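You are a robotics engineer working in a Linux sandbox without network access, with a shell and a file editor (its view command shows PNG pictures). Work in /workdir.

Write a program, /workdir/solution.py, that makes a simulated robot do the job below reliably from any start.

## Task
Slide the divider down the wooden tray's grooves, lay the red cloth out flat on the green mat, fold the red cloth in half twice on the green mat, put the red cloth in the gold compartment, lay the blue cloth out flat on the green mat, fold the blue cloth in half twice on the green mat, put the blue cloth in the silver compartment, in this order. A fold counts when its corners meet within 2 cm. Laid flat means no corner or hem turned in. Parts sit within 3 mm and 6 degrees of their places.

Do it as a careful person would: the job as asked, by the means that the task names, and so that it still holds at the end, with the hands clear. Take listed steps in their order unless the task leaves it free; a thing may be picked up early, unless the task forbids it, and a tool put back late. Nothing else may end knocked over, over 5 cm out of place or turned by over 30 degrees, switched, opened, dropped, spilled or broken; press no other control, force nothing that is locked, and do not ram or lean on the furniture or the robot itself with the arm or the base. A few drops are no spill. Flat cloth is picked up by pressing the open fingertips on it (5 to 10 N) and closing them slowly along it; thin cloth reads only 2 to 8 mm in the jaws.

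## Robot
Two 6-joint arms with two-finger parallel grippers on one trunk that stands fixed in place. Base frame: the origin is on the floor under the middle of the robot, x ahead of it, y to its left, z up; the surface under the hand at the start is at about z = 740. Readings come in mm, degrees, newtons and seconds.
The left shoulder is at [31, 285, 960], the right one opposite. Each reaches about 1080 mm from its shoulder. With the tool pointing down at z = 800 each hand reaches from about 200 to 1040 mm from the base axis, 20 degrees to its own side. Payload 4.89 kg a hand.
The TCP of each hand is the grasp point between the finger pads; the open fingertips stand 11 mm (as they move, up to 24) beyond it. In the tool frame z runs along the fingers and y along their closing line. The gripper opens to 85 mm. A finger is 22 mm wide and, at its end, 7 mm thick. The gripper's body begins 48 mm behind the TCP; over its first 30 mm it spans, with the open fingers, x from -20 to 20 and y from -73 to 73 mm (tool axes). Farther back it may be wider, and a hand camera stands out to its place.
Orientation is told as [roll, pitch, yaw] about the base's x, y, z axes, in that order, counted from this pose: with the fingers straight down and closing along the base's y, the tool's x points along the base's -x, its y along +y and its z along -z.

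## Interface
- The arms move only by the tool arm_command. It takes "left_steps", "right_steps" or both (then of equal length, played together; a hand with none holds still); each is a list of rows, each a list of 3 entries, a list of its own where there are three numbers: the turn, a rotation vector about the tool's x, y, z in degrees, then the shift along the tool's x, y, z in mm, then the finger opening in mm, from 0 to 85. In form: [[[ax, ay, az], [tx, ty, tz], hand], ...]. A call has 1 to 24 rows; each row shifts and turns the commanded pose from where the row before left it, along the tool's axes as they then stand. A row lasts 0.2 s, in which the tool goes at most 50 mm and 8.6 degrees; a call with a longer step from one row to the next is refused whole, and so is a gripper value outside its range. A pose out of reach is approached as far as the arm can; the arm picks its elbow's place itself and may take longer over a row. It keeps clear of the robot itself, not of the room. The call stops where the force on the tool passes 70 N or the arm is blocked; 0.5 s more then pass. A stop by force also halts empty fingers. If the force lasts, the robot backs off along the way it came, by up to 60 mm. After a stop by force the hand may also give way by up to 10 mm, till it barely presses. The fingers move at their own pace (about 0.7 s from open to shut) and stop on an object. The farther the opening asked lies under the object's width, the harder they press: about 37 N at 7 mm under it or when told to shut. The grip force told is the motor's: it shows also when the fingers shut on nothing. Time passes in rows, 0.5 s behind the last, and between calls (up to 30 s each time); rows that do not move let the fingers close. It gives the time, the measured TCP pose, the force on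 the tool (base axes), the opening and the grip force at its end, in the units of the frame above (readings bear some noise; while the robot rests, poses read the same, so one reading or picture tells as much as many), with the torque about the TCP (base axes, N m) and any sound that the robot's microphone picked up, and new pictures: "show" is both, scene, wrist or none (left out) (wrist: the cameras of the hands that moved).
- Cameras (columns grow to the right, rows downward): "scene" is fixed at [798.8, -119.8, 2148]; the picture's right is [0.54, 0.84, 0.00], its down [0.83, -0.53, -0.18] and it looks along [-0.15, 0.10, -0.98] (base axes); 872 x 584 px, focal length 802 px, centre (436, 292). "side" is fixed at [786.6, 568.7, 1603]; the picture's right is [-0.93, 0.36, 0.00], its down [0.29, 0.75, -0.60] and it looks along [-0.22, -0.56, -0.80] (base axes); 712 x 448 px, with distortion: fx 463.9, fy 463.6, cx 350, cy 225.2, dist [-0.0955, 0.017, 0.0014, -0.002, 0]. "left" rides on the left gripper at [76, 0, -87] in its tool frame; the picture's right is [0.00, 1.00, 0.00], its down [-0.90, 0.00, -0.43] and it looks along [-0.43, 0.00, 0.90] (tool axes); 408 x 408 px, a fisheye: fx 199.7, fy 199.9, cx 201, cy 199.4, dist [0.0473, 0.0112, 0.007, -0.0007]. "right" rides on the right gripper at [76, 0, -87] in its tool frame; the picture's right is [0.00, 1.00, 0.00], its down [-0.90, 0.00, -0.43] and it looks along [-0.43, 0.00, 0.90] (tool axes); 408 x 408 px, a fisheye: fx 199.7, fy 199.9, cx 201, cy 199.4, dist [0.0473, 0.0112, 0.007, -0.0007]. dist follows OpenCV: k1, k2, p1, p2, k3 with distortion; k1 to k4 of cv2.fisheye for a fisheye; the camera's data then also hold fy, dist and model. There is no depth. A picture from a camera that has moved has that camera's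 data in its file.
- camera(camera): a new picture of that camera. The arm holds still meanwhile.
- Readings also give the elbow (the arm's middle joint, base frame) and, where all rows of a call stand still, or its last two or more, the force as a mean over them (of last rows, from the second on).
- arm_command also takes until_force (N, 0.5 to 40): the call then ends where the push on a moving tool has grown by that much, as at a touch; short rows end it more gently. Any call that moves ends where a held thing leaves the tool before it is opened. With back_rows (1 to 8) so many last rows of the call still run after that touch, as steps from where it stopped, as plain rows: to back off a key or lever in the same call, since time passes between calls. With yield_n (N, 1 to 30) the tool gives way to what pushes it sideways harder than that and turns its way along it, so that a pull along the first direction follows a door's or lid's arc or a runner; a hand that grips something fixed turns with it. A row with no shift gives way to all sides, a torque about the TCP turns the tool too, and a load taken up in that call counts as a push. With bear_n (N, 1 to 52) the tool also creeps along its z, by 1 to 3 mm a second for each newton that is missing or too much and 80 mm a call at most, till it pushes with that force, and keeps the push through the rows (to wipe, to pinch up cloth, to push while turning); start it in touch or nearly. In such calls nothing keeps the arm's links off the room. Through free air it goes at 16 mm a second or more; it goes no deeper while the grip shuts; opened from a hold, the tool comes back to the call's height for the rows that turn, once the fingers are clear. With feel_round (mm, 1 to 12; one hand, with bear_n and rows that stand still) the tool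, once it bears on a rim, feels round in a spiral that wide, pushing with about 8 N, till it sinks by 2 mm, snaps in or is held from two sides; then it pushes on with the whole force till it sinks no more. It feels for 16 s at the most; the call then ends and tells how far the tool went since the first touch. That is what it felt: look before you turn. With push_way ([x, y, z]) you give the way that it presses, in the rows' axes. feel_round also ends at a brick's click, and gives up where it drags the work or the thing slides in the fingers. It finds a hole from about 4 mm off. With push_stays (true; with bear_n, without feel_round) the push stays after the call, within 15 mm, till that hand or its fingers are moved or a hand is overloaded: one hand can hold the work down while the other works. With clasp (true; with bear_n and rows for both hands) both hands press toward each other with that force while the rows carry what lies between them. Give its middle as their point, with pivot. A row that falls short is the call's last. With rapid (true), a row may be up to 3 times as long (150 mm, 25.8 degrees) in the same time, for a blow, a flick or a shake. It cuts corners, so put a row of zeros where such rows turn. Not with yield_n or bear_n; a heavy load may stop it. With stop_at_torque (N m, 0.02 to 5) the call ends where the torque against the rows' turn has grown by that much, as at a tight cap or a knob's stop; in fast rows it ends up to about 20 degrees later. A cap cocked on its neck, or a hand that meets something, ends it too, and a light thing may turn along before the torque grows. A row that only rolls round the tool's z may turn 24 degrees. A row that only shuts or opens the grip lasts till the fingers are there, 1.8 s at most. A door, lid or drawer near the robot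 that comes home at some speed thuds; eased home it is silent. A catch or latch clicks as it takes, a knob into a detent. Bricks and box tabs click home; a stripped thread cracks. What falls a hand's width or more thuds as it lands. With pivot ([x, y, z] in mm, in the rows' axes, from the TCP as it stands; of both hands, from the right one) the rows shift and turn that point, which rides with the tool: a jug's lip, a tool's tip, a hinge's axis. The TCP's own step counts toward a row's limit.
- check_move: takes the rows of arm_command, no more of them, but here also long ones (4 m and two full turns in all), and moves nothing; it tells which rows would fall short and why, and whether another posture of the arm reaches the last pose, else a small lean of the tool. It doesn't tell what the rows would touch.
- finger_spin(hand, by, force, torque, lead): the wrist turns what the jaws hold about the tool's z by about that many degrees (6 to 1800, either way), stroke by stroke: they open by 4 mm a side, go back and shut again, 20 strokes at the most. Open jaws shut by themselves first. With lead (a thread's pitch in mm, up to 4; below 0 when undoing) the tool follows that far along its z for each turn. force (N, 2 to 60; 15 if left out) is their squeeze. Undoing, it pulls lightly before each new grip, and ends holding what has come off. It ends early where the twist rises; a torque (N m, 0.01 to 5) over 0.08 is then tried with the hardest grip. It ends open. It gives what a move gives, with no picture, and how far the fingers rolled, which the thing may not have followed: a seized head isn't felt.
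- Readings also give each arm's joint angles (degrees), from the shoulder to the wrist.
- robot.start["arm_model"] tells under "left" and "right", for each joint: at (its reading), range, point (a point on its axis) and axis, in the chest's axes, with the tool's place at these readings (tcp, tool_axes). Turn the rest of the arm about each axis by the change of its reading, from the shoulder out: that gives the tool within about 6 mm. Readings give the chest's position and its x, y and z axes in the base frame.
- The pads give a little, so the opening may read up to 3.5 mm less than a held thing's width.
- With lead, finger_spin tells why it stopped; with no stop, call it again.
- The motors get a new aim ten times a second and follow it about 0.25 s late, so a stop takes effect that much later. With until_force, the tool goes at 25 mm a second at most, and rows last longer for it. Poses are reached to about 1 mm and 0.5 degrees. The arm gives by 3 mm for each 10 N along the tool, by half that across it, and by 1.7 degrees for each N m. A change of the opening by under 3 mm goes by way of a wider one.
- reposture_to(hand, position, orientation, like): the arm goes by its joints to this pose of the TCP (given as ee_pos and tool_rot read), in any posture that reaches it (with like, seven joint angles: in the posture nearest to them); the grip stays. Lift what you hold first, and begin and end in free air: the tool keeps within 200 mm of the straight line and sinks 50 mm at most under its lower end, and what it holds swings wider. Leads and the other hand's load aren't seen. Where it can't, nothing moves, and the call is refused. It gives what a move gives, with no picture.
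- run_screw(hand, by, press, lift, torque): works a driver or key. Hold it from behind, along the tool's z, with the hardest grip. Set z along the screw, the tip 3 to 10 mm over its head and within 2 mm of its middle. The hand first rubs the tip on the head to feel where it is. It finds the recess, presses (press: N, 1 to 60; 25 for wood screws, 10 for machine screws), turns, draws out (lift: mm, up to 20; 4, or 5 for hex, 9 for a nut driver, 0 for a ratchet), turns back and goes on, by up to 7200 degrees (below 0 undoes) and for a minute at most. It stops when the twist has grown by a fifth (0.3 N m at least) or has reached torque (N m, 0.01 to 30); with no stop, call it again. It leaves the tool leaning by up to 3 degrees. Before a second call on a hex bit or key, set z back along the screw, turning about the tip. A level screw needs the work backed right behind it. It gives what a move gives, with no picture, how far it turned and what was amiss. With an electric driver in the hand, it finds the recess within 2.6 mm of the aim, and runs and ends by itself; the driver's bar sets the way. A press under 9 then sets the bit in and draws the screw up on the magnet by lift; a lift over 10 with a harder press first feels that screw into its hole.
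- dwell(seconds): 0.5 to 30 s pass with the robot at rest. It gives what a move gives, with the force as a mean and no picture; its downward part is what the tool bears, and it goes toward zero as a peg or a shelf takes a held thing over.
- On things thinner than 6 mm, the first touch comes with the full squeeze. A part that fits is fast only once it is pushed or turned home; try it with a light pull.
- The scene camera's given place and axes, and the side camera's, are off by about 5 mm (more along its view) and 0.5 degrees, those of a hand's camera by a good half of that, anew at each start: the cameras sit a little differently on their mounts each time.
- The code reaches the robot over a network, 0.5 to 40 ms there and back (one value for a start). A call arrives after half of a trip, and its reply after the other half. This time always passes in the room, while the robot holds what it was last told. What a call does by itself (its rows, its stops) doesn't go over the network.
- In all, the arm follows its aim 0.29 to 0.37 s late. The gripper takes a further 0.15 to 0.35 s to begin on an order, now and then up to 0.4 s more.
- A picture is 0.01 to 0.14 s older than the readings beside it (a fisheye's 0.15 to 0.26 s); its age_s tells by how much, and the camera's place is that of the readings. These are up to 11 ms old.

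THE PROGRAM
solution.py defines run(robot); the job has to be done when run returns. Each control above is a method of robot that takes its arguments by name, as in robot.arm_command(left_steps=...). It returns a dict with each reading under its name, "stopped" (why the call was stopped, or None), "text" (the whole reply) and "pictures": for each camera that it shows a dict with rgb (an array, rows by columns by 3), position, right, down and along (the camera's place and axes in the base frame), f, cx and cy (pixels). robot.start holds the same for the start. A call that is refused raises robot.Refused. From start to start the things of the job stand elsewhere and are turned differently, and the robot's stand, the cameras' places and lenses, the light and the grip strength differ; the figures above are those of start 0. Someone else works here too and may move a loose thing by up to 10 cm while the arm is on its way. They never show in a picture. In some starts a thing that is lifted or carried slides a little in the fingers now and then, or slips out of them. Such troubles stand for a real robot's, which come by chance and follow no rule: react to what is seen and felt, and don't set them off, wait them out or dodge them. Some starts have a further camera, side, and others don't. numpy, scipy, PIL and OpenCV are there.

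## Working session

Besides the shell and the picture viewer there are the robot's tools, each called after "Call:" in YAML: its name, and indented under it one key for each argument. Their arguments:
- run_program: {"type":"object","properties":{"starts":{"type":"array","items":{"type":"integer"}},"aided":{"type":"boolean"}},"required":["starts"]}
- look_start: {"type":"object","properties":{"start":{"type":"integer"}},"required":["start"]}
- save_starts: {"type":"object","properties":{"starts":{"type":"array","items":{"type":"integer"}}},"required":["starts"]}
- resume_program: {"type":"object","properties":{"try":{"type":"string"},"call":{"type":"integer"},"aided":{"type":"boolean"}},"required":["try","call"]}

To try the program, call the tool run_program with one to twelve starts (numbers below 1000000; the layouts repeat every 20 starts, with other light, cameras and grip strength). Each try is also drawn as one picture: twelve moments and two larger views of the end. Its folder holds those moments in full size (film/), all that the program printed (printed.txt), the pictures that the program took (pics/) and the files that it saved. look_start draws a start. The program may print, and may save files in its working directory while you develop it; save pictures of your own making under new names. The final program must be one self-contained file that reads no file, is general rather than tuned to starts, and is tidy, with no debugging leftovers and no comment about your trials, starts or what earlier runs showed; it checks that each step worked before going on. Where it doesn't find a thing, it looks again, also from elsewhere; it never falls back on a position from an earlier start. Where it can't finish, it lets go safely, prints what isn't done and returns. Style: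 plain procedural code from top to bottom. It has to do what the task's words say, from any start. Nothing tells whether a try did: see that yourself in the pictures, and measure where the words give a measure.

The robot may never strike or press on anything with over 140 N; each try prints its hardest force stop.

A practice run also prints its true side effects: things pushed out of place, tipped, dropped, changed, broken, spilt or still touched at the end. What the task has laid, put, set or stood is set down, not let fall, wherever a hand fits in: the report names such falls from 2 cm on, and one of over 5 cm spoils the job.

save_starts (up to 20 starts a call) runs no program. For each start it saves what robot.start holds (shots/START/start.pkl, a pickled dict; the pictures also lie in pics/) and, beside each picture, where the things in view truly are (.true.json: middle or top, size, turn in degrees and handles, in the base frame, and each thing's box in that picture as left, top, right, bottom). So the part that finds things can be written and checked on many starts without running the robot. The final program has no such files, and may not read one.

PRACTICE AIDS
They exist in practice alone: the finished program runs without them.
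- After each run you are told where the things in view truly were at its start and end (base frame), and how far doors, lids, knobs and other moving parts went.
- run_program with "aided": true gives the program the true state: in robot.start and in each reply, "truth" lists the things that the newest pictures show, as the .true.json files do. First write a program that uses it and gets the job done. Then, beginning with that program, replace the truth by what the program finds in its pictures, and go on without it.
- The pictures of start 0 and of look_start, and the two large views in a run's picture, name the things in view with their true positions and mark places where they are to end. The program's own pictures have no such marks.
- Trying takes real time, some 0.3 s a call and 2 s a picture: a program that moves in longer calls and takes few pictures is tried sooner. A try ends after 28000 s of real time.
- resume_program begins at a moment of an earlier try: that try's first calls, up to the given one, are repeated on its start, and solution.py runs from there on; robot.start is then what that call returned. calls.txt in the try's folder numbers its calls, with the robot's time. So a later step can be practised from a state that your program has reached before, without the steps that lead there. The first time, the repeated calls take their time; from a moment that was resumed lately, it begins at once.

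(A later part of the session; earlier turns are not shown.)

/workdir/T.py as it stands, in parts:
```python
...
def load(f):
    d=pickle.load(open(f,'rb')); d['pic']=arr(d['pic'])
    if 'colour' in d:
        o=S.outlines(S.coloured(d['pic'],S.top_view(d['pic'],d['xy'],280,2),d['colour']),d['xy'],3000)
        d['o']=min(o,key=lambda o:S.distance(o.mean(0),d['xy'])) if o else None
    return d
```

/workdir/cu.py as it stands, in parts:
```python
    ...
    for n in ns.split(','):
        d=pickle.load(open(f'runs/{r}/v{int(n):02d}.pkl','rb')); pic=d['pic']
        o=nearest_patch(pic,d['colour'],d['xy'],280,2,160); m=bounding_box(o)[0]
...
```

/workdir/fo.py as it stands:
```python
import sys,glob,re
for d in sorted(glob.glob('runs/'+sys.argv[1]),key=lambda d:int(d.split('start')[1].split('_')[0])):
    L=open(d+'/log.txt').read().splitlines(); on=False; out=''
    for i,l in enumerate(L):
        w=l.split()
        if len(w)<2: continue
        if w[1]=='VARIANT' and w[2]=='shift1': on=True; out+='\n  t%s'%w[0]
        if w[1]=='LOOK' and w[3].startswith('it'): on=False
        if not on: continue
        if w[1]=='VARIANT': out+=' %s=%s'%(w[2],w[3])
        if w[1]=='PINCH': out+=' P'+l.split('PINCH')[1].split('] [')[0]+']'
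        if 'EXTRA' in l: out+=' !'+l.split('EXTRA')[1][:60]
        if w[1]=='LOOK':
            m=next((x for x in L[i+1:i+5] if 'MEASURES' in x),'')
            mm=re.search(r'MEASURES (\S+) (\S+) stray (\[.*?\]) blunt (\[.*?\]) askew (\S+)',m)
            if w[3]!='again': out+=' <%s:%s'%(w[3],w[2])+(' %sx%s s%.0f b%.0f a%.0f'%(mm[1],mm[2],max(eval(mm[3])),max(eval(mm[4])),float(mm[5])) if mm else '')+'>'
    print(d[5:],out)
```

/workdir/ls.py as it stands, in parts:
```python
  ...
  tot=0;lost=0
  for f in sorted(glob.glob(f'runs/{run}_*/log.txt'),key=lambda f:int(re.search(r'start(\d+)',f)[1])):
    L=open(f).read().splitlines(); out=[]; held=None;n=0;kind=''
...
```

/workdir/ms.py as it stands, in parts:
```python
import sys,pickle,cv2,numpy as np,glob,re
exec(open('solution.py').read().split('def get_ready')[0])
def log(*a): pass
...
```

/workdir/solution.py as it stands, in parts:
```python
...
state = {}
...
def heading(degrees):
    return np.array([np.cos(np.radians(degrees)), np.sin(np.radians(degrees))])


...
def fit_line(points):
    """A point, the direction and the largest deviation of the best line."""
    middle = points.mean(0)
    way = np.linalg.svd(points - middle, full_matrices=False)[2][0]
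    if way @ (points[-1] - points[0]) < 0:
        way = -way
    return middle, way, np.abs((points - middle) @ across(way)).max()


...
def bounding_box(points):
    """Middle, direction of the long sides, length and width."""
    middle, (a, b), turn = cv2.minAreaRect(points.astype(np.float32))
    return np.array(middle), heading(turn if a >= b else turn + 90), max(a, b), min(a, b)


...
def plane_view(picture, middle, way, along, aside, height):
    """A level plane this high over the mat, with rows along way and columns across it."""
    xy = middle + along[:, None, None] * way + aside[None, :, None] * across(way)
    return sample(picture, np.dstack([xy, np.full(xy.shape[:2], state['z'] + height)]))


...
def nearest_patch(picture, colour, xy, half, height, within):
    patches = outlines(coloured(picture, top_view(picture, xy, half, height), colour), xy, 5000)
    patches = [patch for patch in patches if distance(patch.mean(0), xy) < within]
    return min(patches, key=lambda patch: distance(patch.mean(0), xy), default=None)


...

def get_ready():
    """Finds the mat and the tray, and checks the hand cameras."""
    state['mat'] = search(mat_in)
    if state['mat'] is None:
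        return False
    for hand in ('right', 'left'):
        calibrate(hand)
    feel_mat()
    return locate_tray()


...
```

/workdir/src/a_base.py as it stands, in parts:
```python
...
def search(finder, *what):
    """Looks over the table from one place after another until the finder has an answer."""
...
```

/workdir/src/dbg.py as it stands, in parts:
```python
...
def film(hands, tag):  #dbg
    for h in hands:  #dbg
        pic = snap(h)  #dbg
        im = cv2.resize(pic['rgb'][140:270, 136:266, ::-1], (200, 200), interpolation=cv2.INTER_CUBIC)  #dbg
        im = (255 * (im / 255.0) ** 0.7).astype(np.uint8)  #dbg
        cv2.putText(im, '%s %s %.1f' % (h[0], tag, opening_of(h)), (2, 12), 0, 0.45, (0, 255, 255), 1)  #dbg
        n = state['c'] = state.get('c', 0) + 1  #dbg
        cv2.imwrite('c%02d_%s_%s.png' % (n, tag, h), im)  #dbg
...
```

View /workdir/pics/a.png

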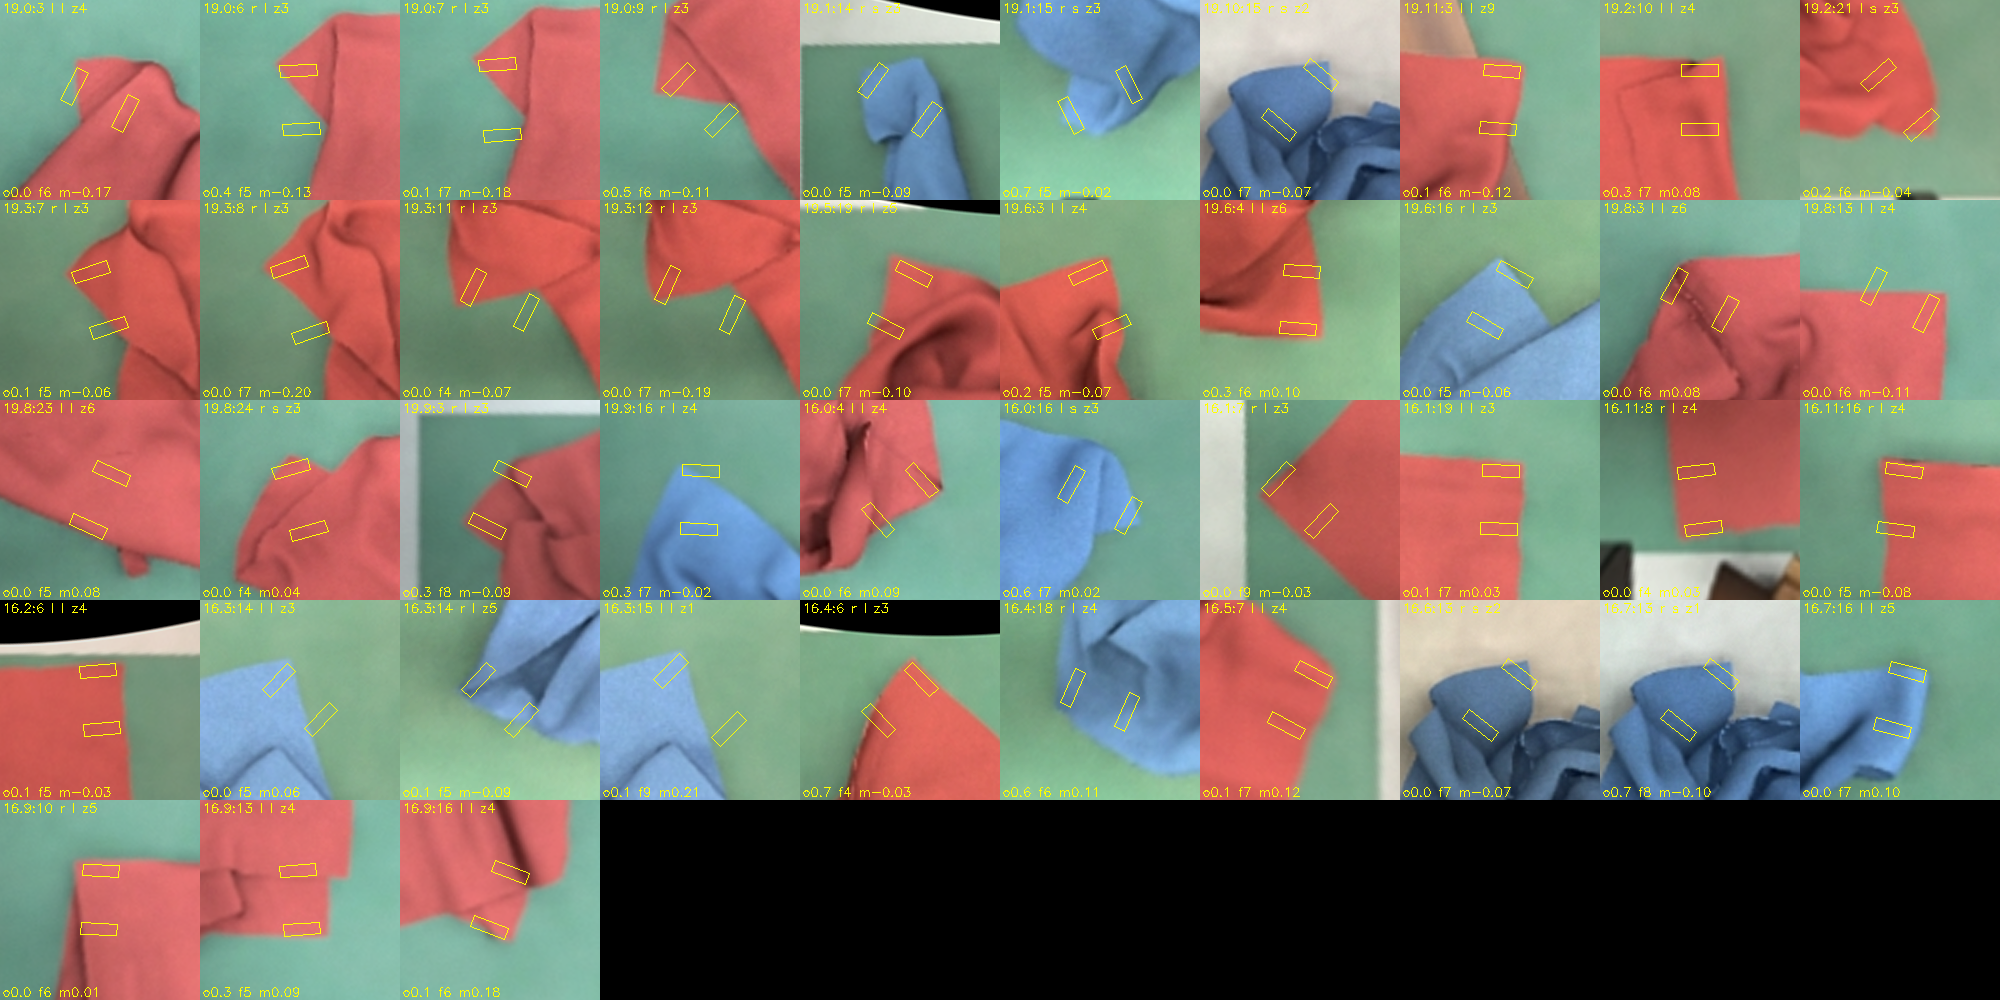

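```bash
cd /workdir; cat > li.py <<'E'
import sys,glob,pickle,cv2,numpy as np
ims=[]
for g in sys.argv[1:]:
  for d in sorted(glob.glob('runs/'+g),key=lambda d:int(d.split('start')[1].split('_')[0])):
    for f in sorted(glob.glob(d+'/s*_lifted.pkl')):
        im=pickle.load(open(f,'rb'))['pic']['rgb'][150:320,116:286,::-1]
        im=cv2.resize((255*(im/255.)**0.65).astype(np.uint8),(270,270),interpolation=cv2.INTER_CUBIC)
        cv2.putText(im,d[6:8]+'.'+d.split('start')[1]+' '+f.split('/')[-1][:3],(2,16),0,0.6,(0,255,255),2)
        ims.append(im)
while len(ims)%7: ims.append(ims[0]*0)
cv2.imwrite('pics/a.png',np.vstack([np.hstack(ims[i:i+7]) for i in range(0,len(ims),7)]))
E
python3 li.py '019_*' '016_*'; python3 fo.py '016_*' | cut -c1-230
```

```text
016_start0 
  t205.3 shift1=8 last=12 P [1.7, 1.8] <once:10 126.4x257.4 s6 b9 a6> opening2=42 lean=30 inset=3 last=5.5 P [2.5, 2.4] <after:11 125.7x135.1 s8 b10 a6> opening3=28 tilt3=3 last=12 P [2.5, 2.5] path=plumb <stowed:13 120.6x121.1 s6
016_start1 
016_start2 
016_start3 
  t163.0 shift1=5 last=5.5 P [8.4, 1.8] <once:8 128.3x255.2 s4 b6 a6> opening2=42 lean=30 inset=3 last=5.5 P [2.0, 2.2] <after:9 128.6x136.4 s5 b7 a1> opening3=34 tilt3=3 last=12 P [1.8, 2.3] path=plumb <stowed:11 120.6x138.6 s10 
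016_start4 
  t253.5 shift1=5 last=12 P [1.9, 2.0] <once:12 128.5x257.0 s7 b8 a1> opening2=42 lean=30 inset=0 last=12 P [2.5, 2.2] <after:13 129.4x130.5 s8 b8 a0> opening3=28 tilt3=3 last=5.5 P [3.2, 6.6] path=rim <stowed:15 125.4x127.8 s8 b9
016_start5 
016_start6 
  t156.3 shift1=8 last=5.5 P [6.6, 1.6] <once:8 126.5x260.4 s8 b10 a4> opening2=42 lean=30 inset=0 last=12 P [3.1, 2.1] <after:9 128.1x130.6 s6 b7 a4> opening3=34 tilt3=3 last=5.5 P [2.8, 2.8] path=rim <stowed:11 125.2x125.5 s4 b5
  t409.3 shift1=5 last=12 P [1.5, 1.5] <once:21 127.1x255.7 s2 b3 a1> opening2=42 lean=20 inset=3 last=12 P [8.8, 1.7] <after:22 144.6x154.4 s19 b34 a61>
016_start7 
  t165.0 shift1=8 last=5.5 P [1.9, 2.1] <once:8 136.1x254.4 s3 b2 a5> opening2=34 lean=30 inset=3 last=12 P [1.7, 2.3] <after:9 127.5x140.4 s3 b6 a1> opening3=34 tilt3=3 last=5.5 P [2.5, 2.8] path=rim <stowed:11 123.0x134.2 s7 b8 
016_start8 
  t157.5 shift1=5 last=12 P [2.2, 1.8] <once:7 125.0x256.1 s3 b5 a1> opening2=42 lean=20 inset=0 last=12 P [6.3, 2.5] <after:8 125.0x133.5 s6 b7 a3> opening3=34 tilt3=3 last=12 P [2.8, 2.5] path=rim <stowed:10 122.3x124.1 s5 b6 a3
  t400.4 shift1=8 last=5.5 P [2.1, 2.0] <once:18 137.1x258.0 s5 b7 a1> opening2=42 lean=20 inset=3 last=5.5 P [2.1, 2.1] <after:19 131.6x143.7 s6 b8 a7> opening3=34 tilt3=3 last=12 P [2.3, 2.8] path=plumb ! right hand out of reach
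016_start9 
  t155.3 shift1=5 last=12 P [8.9, 1.7] <once:7 125.3x258.2 s5 b8 a1> opening2=34 lean=30 inset=3 last=5.5 P [1.6, 2.6] <after:8 133.9x142.5 s17 b18 a11>
016_start10 
016_start11 
```

View /workdir/pics/a.png

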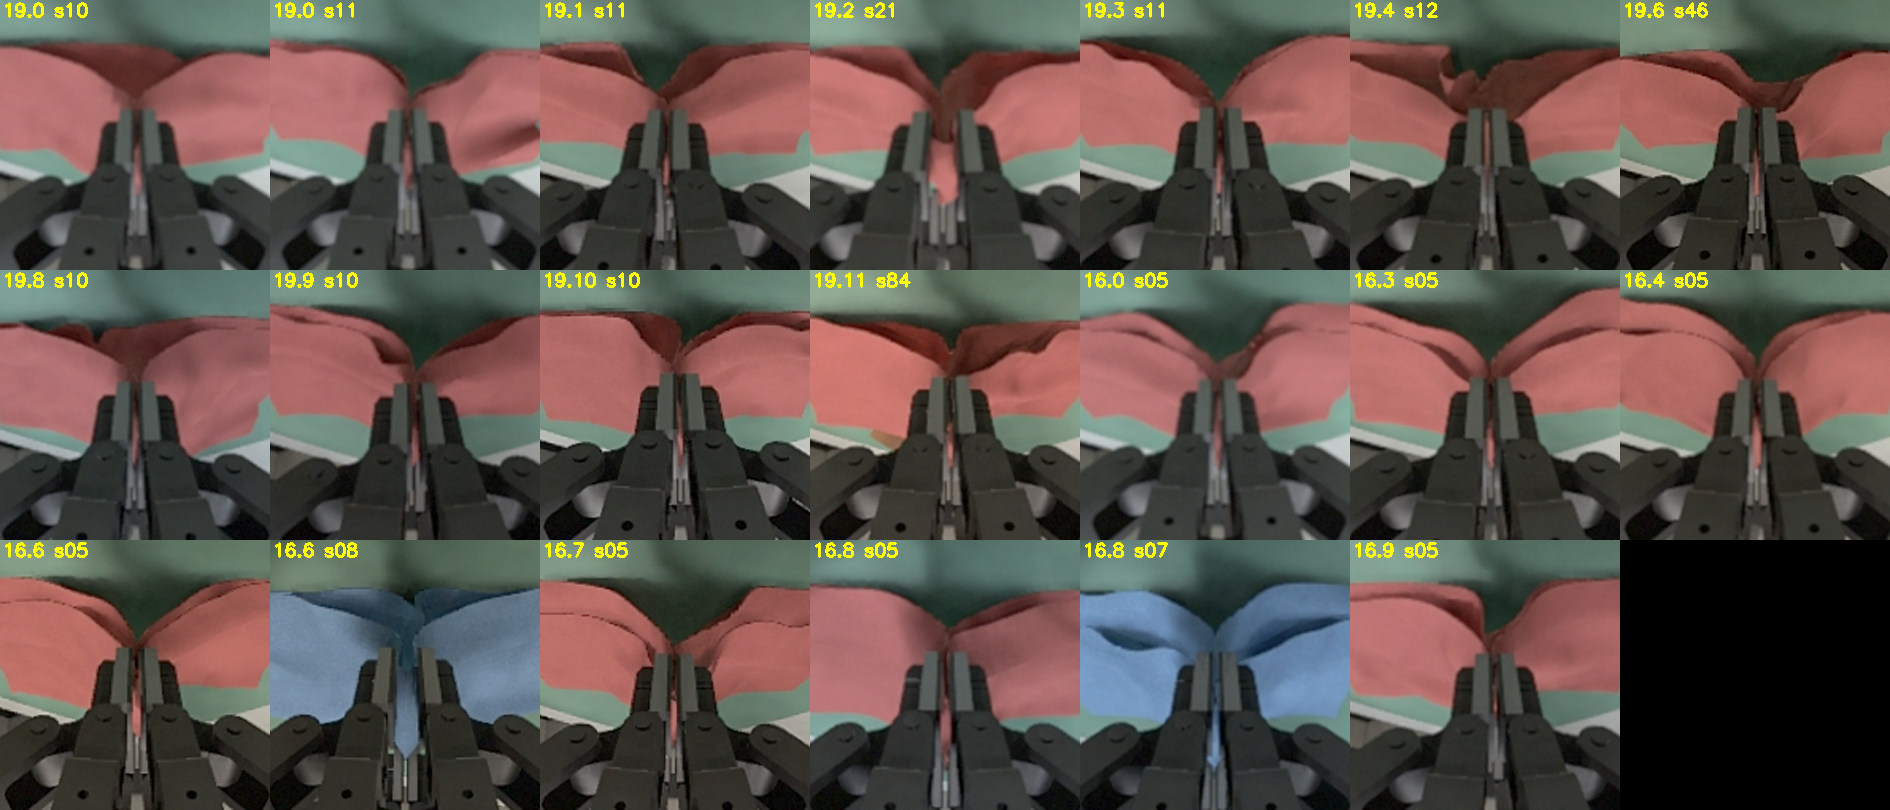

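```bash
cd /workdir; cat > pv.py <<'E'
import sys,pickle,cv2,numpy as np,glob,re
exec(open('solution.py').read().split('def get_ready')[0])
# pv.py size cols half tagregex globs : sharp top views of tagged looks
size,cols,half=int(sys.argv[1]),int(sys.argv[2]),float(sys.argv[3]); ims=[]
state['z']=741.0
def log(*a): pass
for g in sys.argv[5:]:
  for r in sorted(glob.glob('runs/'+g),key=lambda d:int(d.split('start')[1].split('_')[0])):
    for n,tag in re.findall(r'LOOK (\d+) (\w+)',open(r+'/log.txt').read()):
        if not re.fullmatch(sys.argv[4],tag): continue
        d=pickle.load(open(f'{r}/v{int(n):02d}.pkl','rb')); pic=d['pic']; h=12 if tag=='stowed' else 6
        o=nearest_patch(pic,d['colour'],d['xy'],280,h,160)
        m=bounding_box(o)[0] if o is not None else d['xy']
        s=np.linspace(-half,half,size); im=plane_view(pic,m,heading(0),s,s,h)
        k=size//4; im=np.clip(im*215/np.percentile(im[k:-k,k:-k].max(2),97),0,255)[:,:,::-1].astype(np.uint8).copy()
        t=d['truth']
        cv2.putText(im,'%s.%s:%s %s t%s'%(r[6:8],r.split('start')[1],n,tag,'%.0f'%(t['top_z']-741) if t else ''),(2,14),0,0.5,(0,255,255),1); ims.append(im)
while len(ims)%cols: ims.append(np.zeros((size,size,3),np.uint8))
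cv2.imwrite('pics/a.png',np.vstack([np.hstack(ims[i:i+cols]) for i in range(0,len(ims),cols)]))
E
python3 pv.py 245 8 92 'again|stowed' '016_*' '019_start[39]'
```

```text
(no output)
```

View /workdir/pics/a.png

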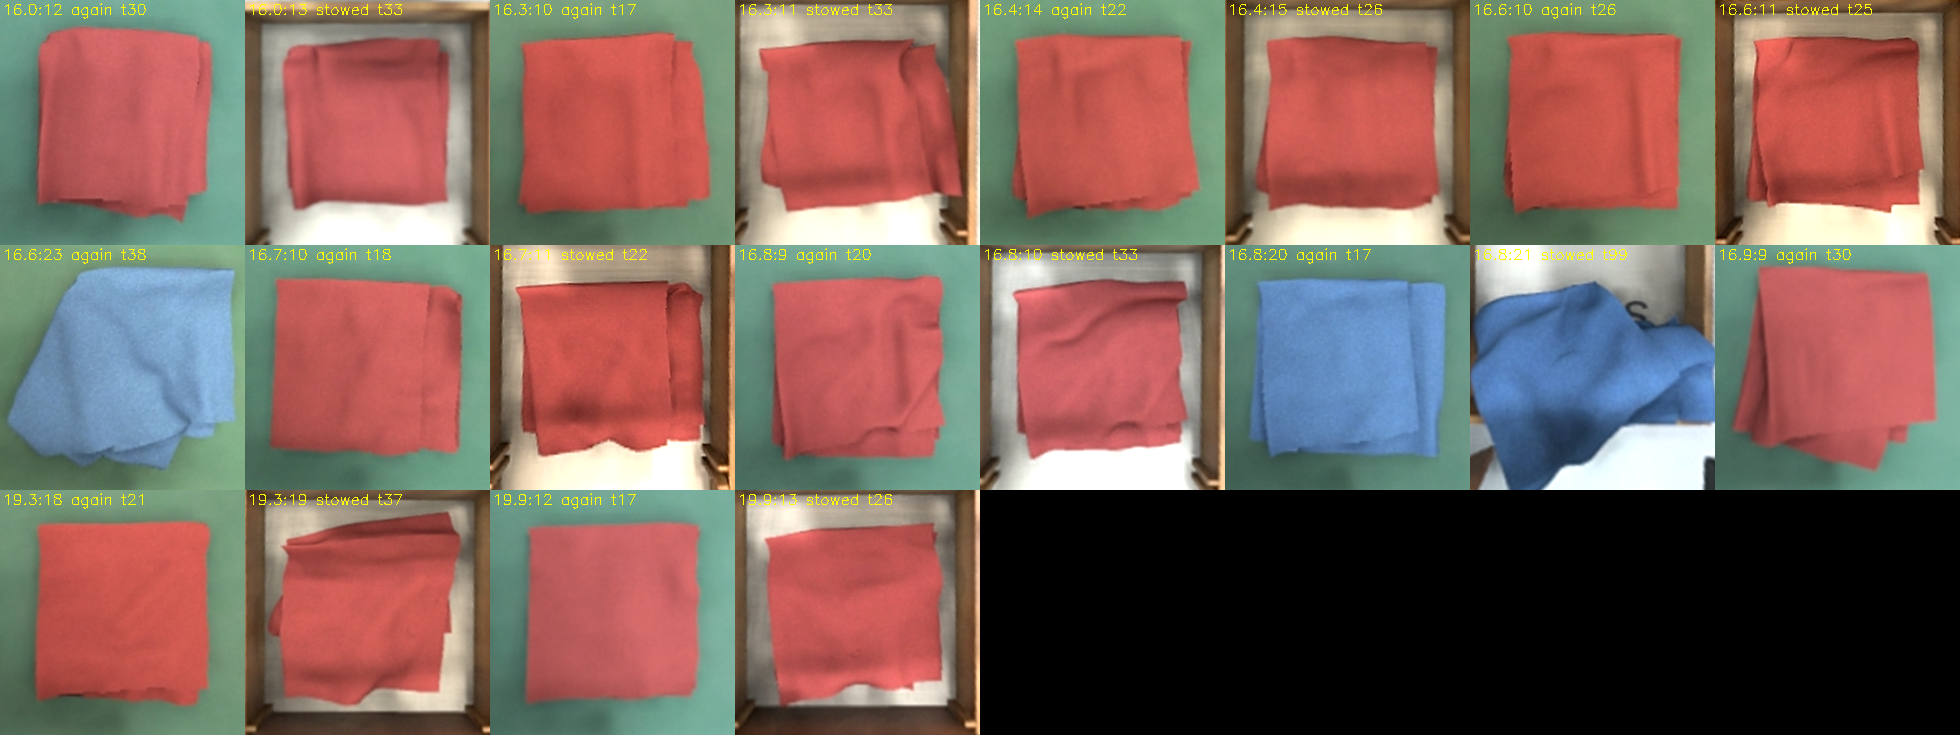

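```bash
cd /workdir; for s in 1 8; do tail -22 runs/019_start$s/log.txt | cut -c1-250; cat runs/019_start$s/printed.txt | tail -5; ls runs/019_start$s | grep -v '^[vsqc][0-9]' | tr '\n' ' '; echo; done
```

```text
 621.3 FLAW 27.0 0.941
 621.3 WIPE 18.7
 625.8 move 18 real 3 | l e[0, -1, -2] p[556.6, 5.0, 809.1] r[0, -2, -56] f[-1, 0, 0] o4.2 g0 | r e[2, 1, -1] p[629.7, -99.4, 809.9] r[0, -2, 124] f[0, 0, 0] o4.5 g0
 626.8 move 2 real 2 | l e[0, 1, 0] p[557.1, 6.6, 769.7] r[0, -2, -56] f[0, 1, 0] o4.2 g0 | r e[-3, 0, -1] p[623.9, -100.0, 769.3] r[0, -3, 124] f[1, 0, 0] o4.5 g0
 627.8 move 2 real 2 | l e[1, 1, -3] p[557.7, 6.2, 767.1] r[0, -2, -56] f[-2, 1, 5] o4.2 g0 | r e[-3, 0, -2] p[624.1, -100.2, 767.7] r[0, -2, 124] f[-1, 1, 5] o4.5 g0
 630.6 move 11 real 10 | r e[-2, 3, 0] p[659.4, -152.9, 767.6] r[0, -3, 124] f[-6, 10, 8] o4.1 g0 | l e[2, -2, 0] p[559.2, 4.2, 766.7] r[0, -3, -56] f[4, -6, 6] o3.4 g0
 631.8 move 3 real 3 | l e[-1, -2, -3] p[558.0, 2.7, 864.0] r[0, -3, -56] f[5, -7, 0] o3.4 g0 | r e[1, -3, -6] p[660.7, -155.5, 862.0] r[0, -3, 124] f[-6, 8, 0] o4.3 g0
 631.8 Traceback (most recent call last):
  File "solution.py", line 1391, in run
    while steps and steps[0][1](*steps[0][2]):
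                    ~~~~~~~~~~~^^^^^^^^^^^^^^
  File "solution.py", line 1353, in pack
    outline = lay_flat(colour, drawn)
  File "solution.py", line 1191, in lay_flat
    budget()  #dbg
    ~~~~~~^^
  File "solution.py", line 391, in budget
    if state['reply']['clock'] > BUDGET: raise RuntimeError('budget')  #dbg
                                         ^^^^^^^^^^^^^^^^^^^^^^^^^^^^
RuntimeError: budget

 634.8 move 12 real 7 | l e[-1, 2, -3] p[518.7, 422.2, 997.1] r[0, 0, -45] f[1, 0, 0] o4.0 g0 | r e[2, -4, -2] p[521.8, -424.1, 997.5] r[0, 0, 45] f[0, -1, 0] o4.3 g0
Not done: folding the blue cloth and putting it in the silver compartment
calls.txt film film.png log.txt pics printed.txt solution.py 
 620.9 move 2 real 3 | r e[0, 0, 0] p[577.9, -69.5, 767.5] r[0, 0, 106] f[0, 1, 0] o4.8 g0
 622.3 move 2 real 3 | r e[0, 0, 0] p[578.0, -69.4, 767.4] r[0, 0, 106] f[0, -1, 1] o0.0 g24
 622.3 SQUEEZE 4.5 [[2.0, 0.0]] [[0.0, 24.0]]
 622.3 PINCH [0.0] [24]
 623.3 move 2 real 5 | r e[0, 0, 0] p[578.1, -69.4, 767.0] r[0, 0, 106] f[-2, 0, 4] o0.0 g24
 626.6 move 8 real 8 | r e[0, 0, -1] p[577.7, -69.6, 766.2] r[0, 0, 106] f[-1, 0, 3] o32.5 g0
 627.8 move 3 real 3 | r e[0, 0, -4] p[577.3, -69.6, 862.6] r[0, 0, 106] f[0, 0, 0] o32.5 g0
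 627.8 Traceback (most recent call last):
  File "solution.py", line 1391, in run
    while steps and steps[0][1](*steps[0][2]):
                    ~~~~~~~~~~~^^^^^^^^^^^^^^
  File "solution.py", line 1353, in pack
    outline = lay_flat(colour, drawn)
  File "solution.py", line 1191, in lay_flat
    budget()  #dbg
    ~~~~~~^^
  File "solution.py", line 391, in budget
    if state['reply']['clock'] > BUDGET: raise RuntimeError('budget')  #dbg
                                         ^^^^^^^^^^^^^^^^^^^^^^^^^^^^
RuntimeError: budget

 630.5 move 10 real 8 | l e[0, 0, 0] p[519.7, 420.3, 999.5] r[0, 0, -45] f[0, 1, 0] o27.6 g0 | r e[1, 3, 0] p[520.6, -416.6, 1000.0] r[0, 0, 45] f[0, -1, 0] o32.5 g0
Not done: folding the red cloth and putting it in the gold compartment
Not done: folding the blue cloth and putting it in the silver compartment
calls.txt film film.png log.txt pics printed.txt solution.py 
```

```bash
cd /workdir; ls runs/019_start8/film; python3 - <<'E'
import cv2,numpy as np,glob
ims=[]
for s in (1,8):
    im=cv2.imread(f'runs/019_start{s}/film.png'); print(im.shape)
    h=im.shape[0]; ims.append(cv2.resize(im[int(h*0.55):],None,fx=0.8,fy=0.8))
cv2.imwrite('pics/a.png',np.vstack(ims))
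E
grep -h "move 3 " runs/01[569]_*/log.txt | python3 -c "
import sys,re,numpy as np
n=0;k=0
for l in sys.stdin:
    hs=re.findall(r'\| (\w) e\[.*?\] p(\[.*?\]) r(\[.*?\]) f(\[.*?\]) o([\d.-]+) g(\d+)',l)
    if len(hs)==2 and all(3<float(h[4])<5.5 and eval(h[1])[2]>850 for h in hs):
        n+=1
        if max(np.linalg.norm(eval(h[3])) for h in hs)>2.5: k+=1; print(l[:220].strip())
print(n,k)"
```

```text
00_0s.png
01_26s.png
02_49s.png
03_87s.png
04_112s.png
05_147s.png
06_192s.png
07_243s.png
08_305s.png
09_429s.png
10_532s.png
11_630s.png
(1000, 1280, 3)
(1000, 1280, 3)
631.8 move 3 real 3 | l e[-1, -2, -3] p[558.0, 2.7, 864.0] r[0, -3, -56] f[5, -7, 0] o3.4 g0 | r e[1, -3, -6] p[660.7, -155.5, 862.0] r[0, -3, 124] f[-6, 8, 0] o4.3 g0
135 1
```

View /workdir/pics/a.png

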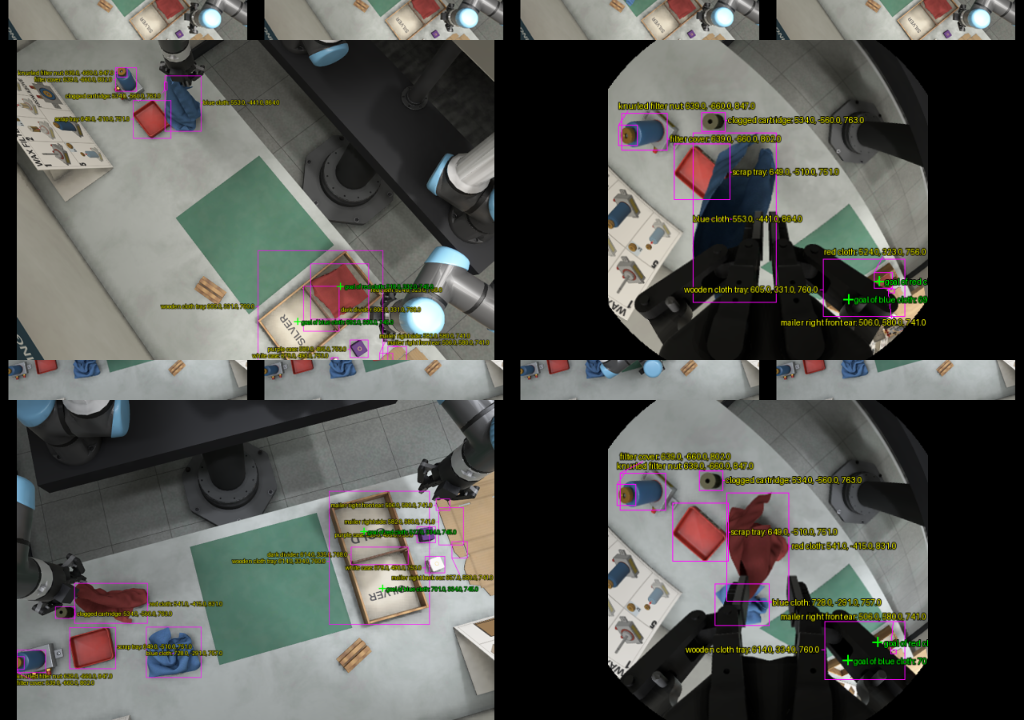

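```bash
cd /workdir; python3 - <<'E'
import glob,re
n=0
for f in sorted(glob.glob('runs/01[2-9]_*/log.txt')):
    L=open(f).read().splitlines(); last=[]
    for l in L:
        w=l.split()
        if len(w)>1 and w[1] in('HEM','SMOOTH','ROUND','WIPE','PINCH','SQUEEZE'): last.append(l[7:40])
        m=re.search(r'LOOK (\d+) (\w+).* top ([\d.]+)',l)
        if m:
            n+=1
            if float(m[3])>741+75: print(f[5:-8],m[1],m[2],float(m[3])-741,last[-3:])
            last=[]
print(n)
E
grep -h "dropp\|fell\|fall" runs/01[2-9]_*/printed.txt | head
```

```text
016_start8 21 stowed 99.0 ['SQUEEZE 4.5 [[2.9, 7.6], [3.5, 9.', 'PINCH [2.3, 2.8] [30, 29]']
016_start8 22 it0 99.0 []
016_start8 23 pile 99.0 []
1507
```

```bash
cd /workdir; cat > qv.py <<'E'
import sys,pickle,cv2,numpy as np,glob,re
exec(open('solution.py').read().split('def get_ready')[0])
# qv.py size cols half tag globs : close-ups rectified
size,cols,half=int(sys.argv[1]),int(sys.argv[2]),float(sys.argv[3]); ims=[]
for g in sys.argv[5:]:
  for r in sorted(glob.glob('runs/'+g),key=lambda d:int(d.split('start')[1].split('_')[0])):
    for f in sorted(glob.glob(r+'/q*.pkl')):
        if not re.search(sys.argv[4],f.split('/')[-1]): continue
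        d=pickle.load(open(f,'rb')); pic=d['pic']; state['z']=d['z']
        s=np.linspace(-half,half,size); im=plane_view(pic,d['xy']-12,heading(0),s,s,7)
        im=np.clip(im*215/np.percentile(im[:size//2,:size//2].max(2),90),0,255)[:,:,::-1].astype(np.uint8).copy()
        cv2.putText(im,'%s.%s %s d%d l%d'%(r[6:8],r.split('start')[1],f.split('/')[-1][:8],d['direction'],d['lean']),(2,14),0,0.5,(0,255,255),1); ims.append(im)
while len(ims)%cols: ims.append(np.zeros((size,size,3),np.uint8))
cv2.imwrite('pics/a.png',np.vstack([np.hstack(ims[i:i+cols]) for i in range(0,len(ims),cols)]))
E
python3 qv.py 270 7 45 'packet|tray' '019_start[0369]' '019_start10'
```

```text
(no output)
```

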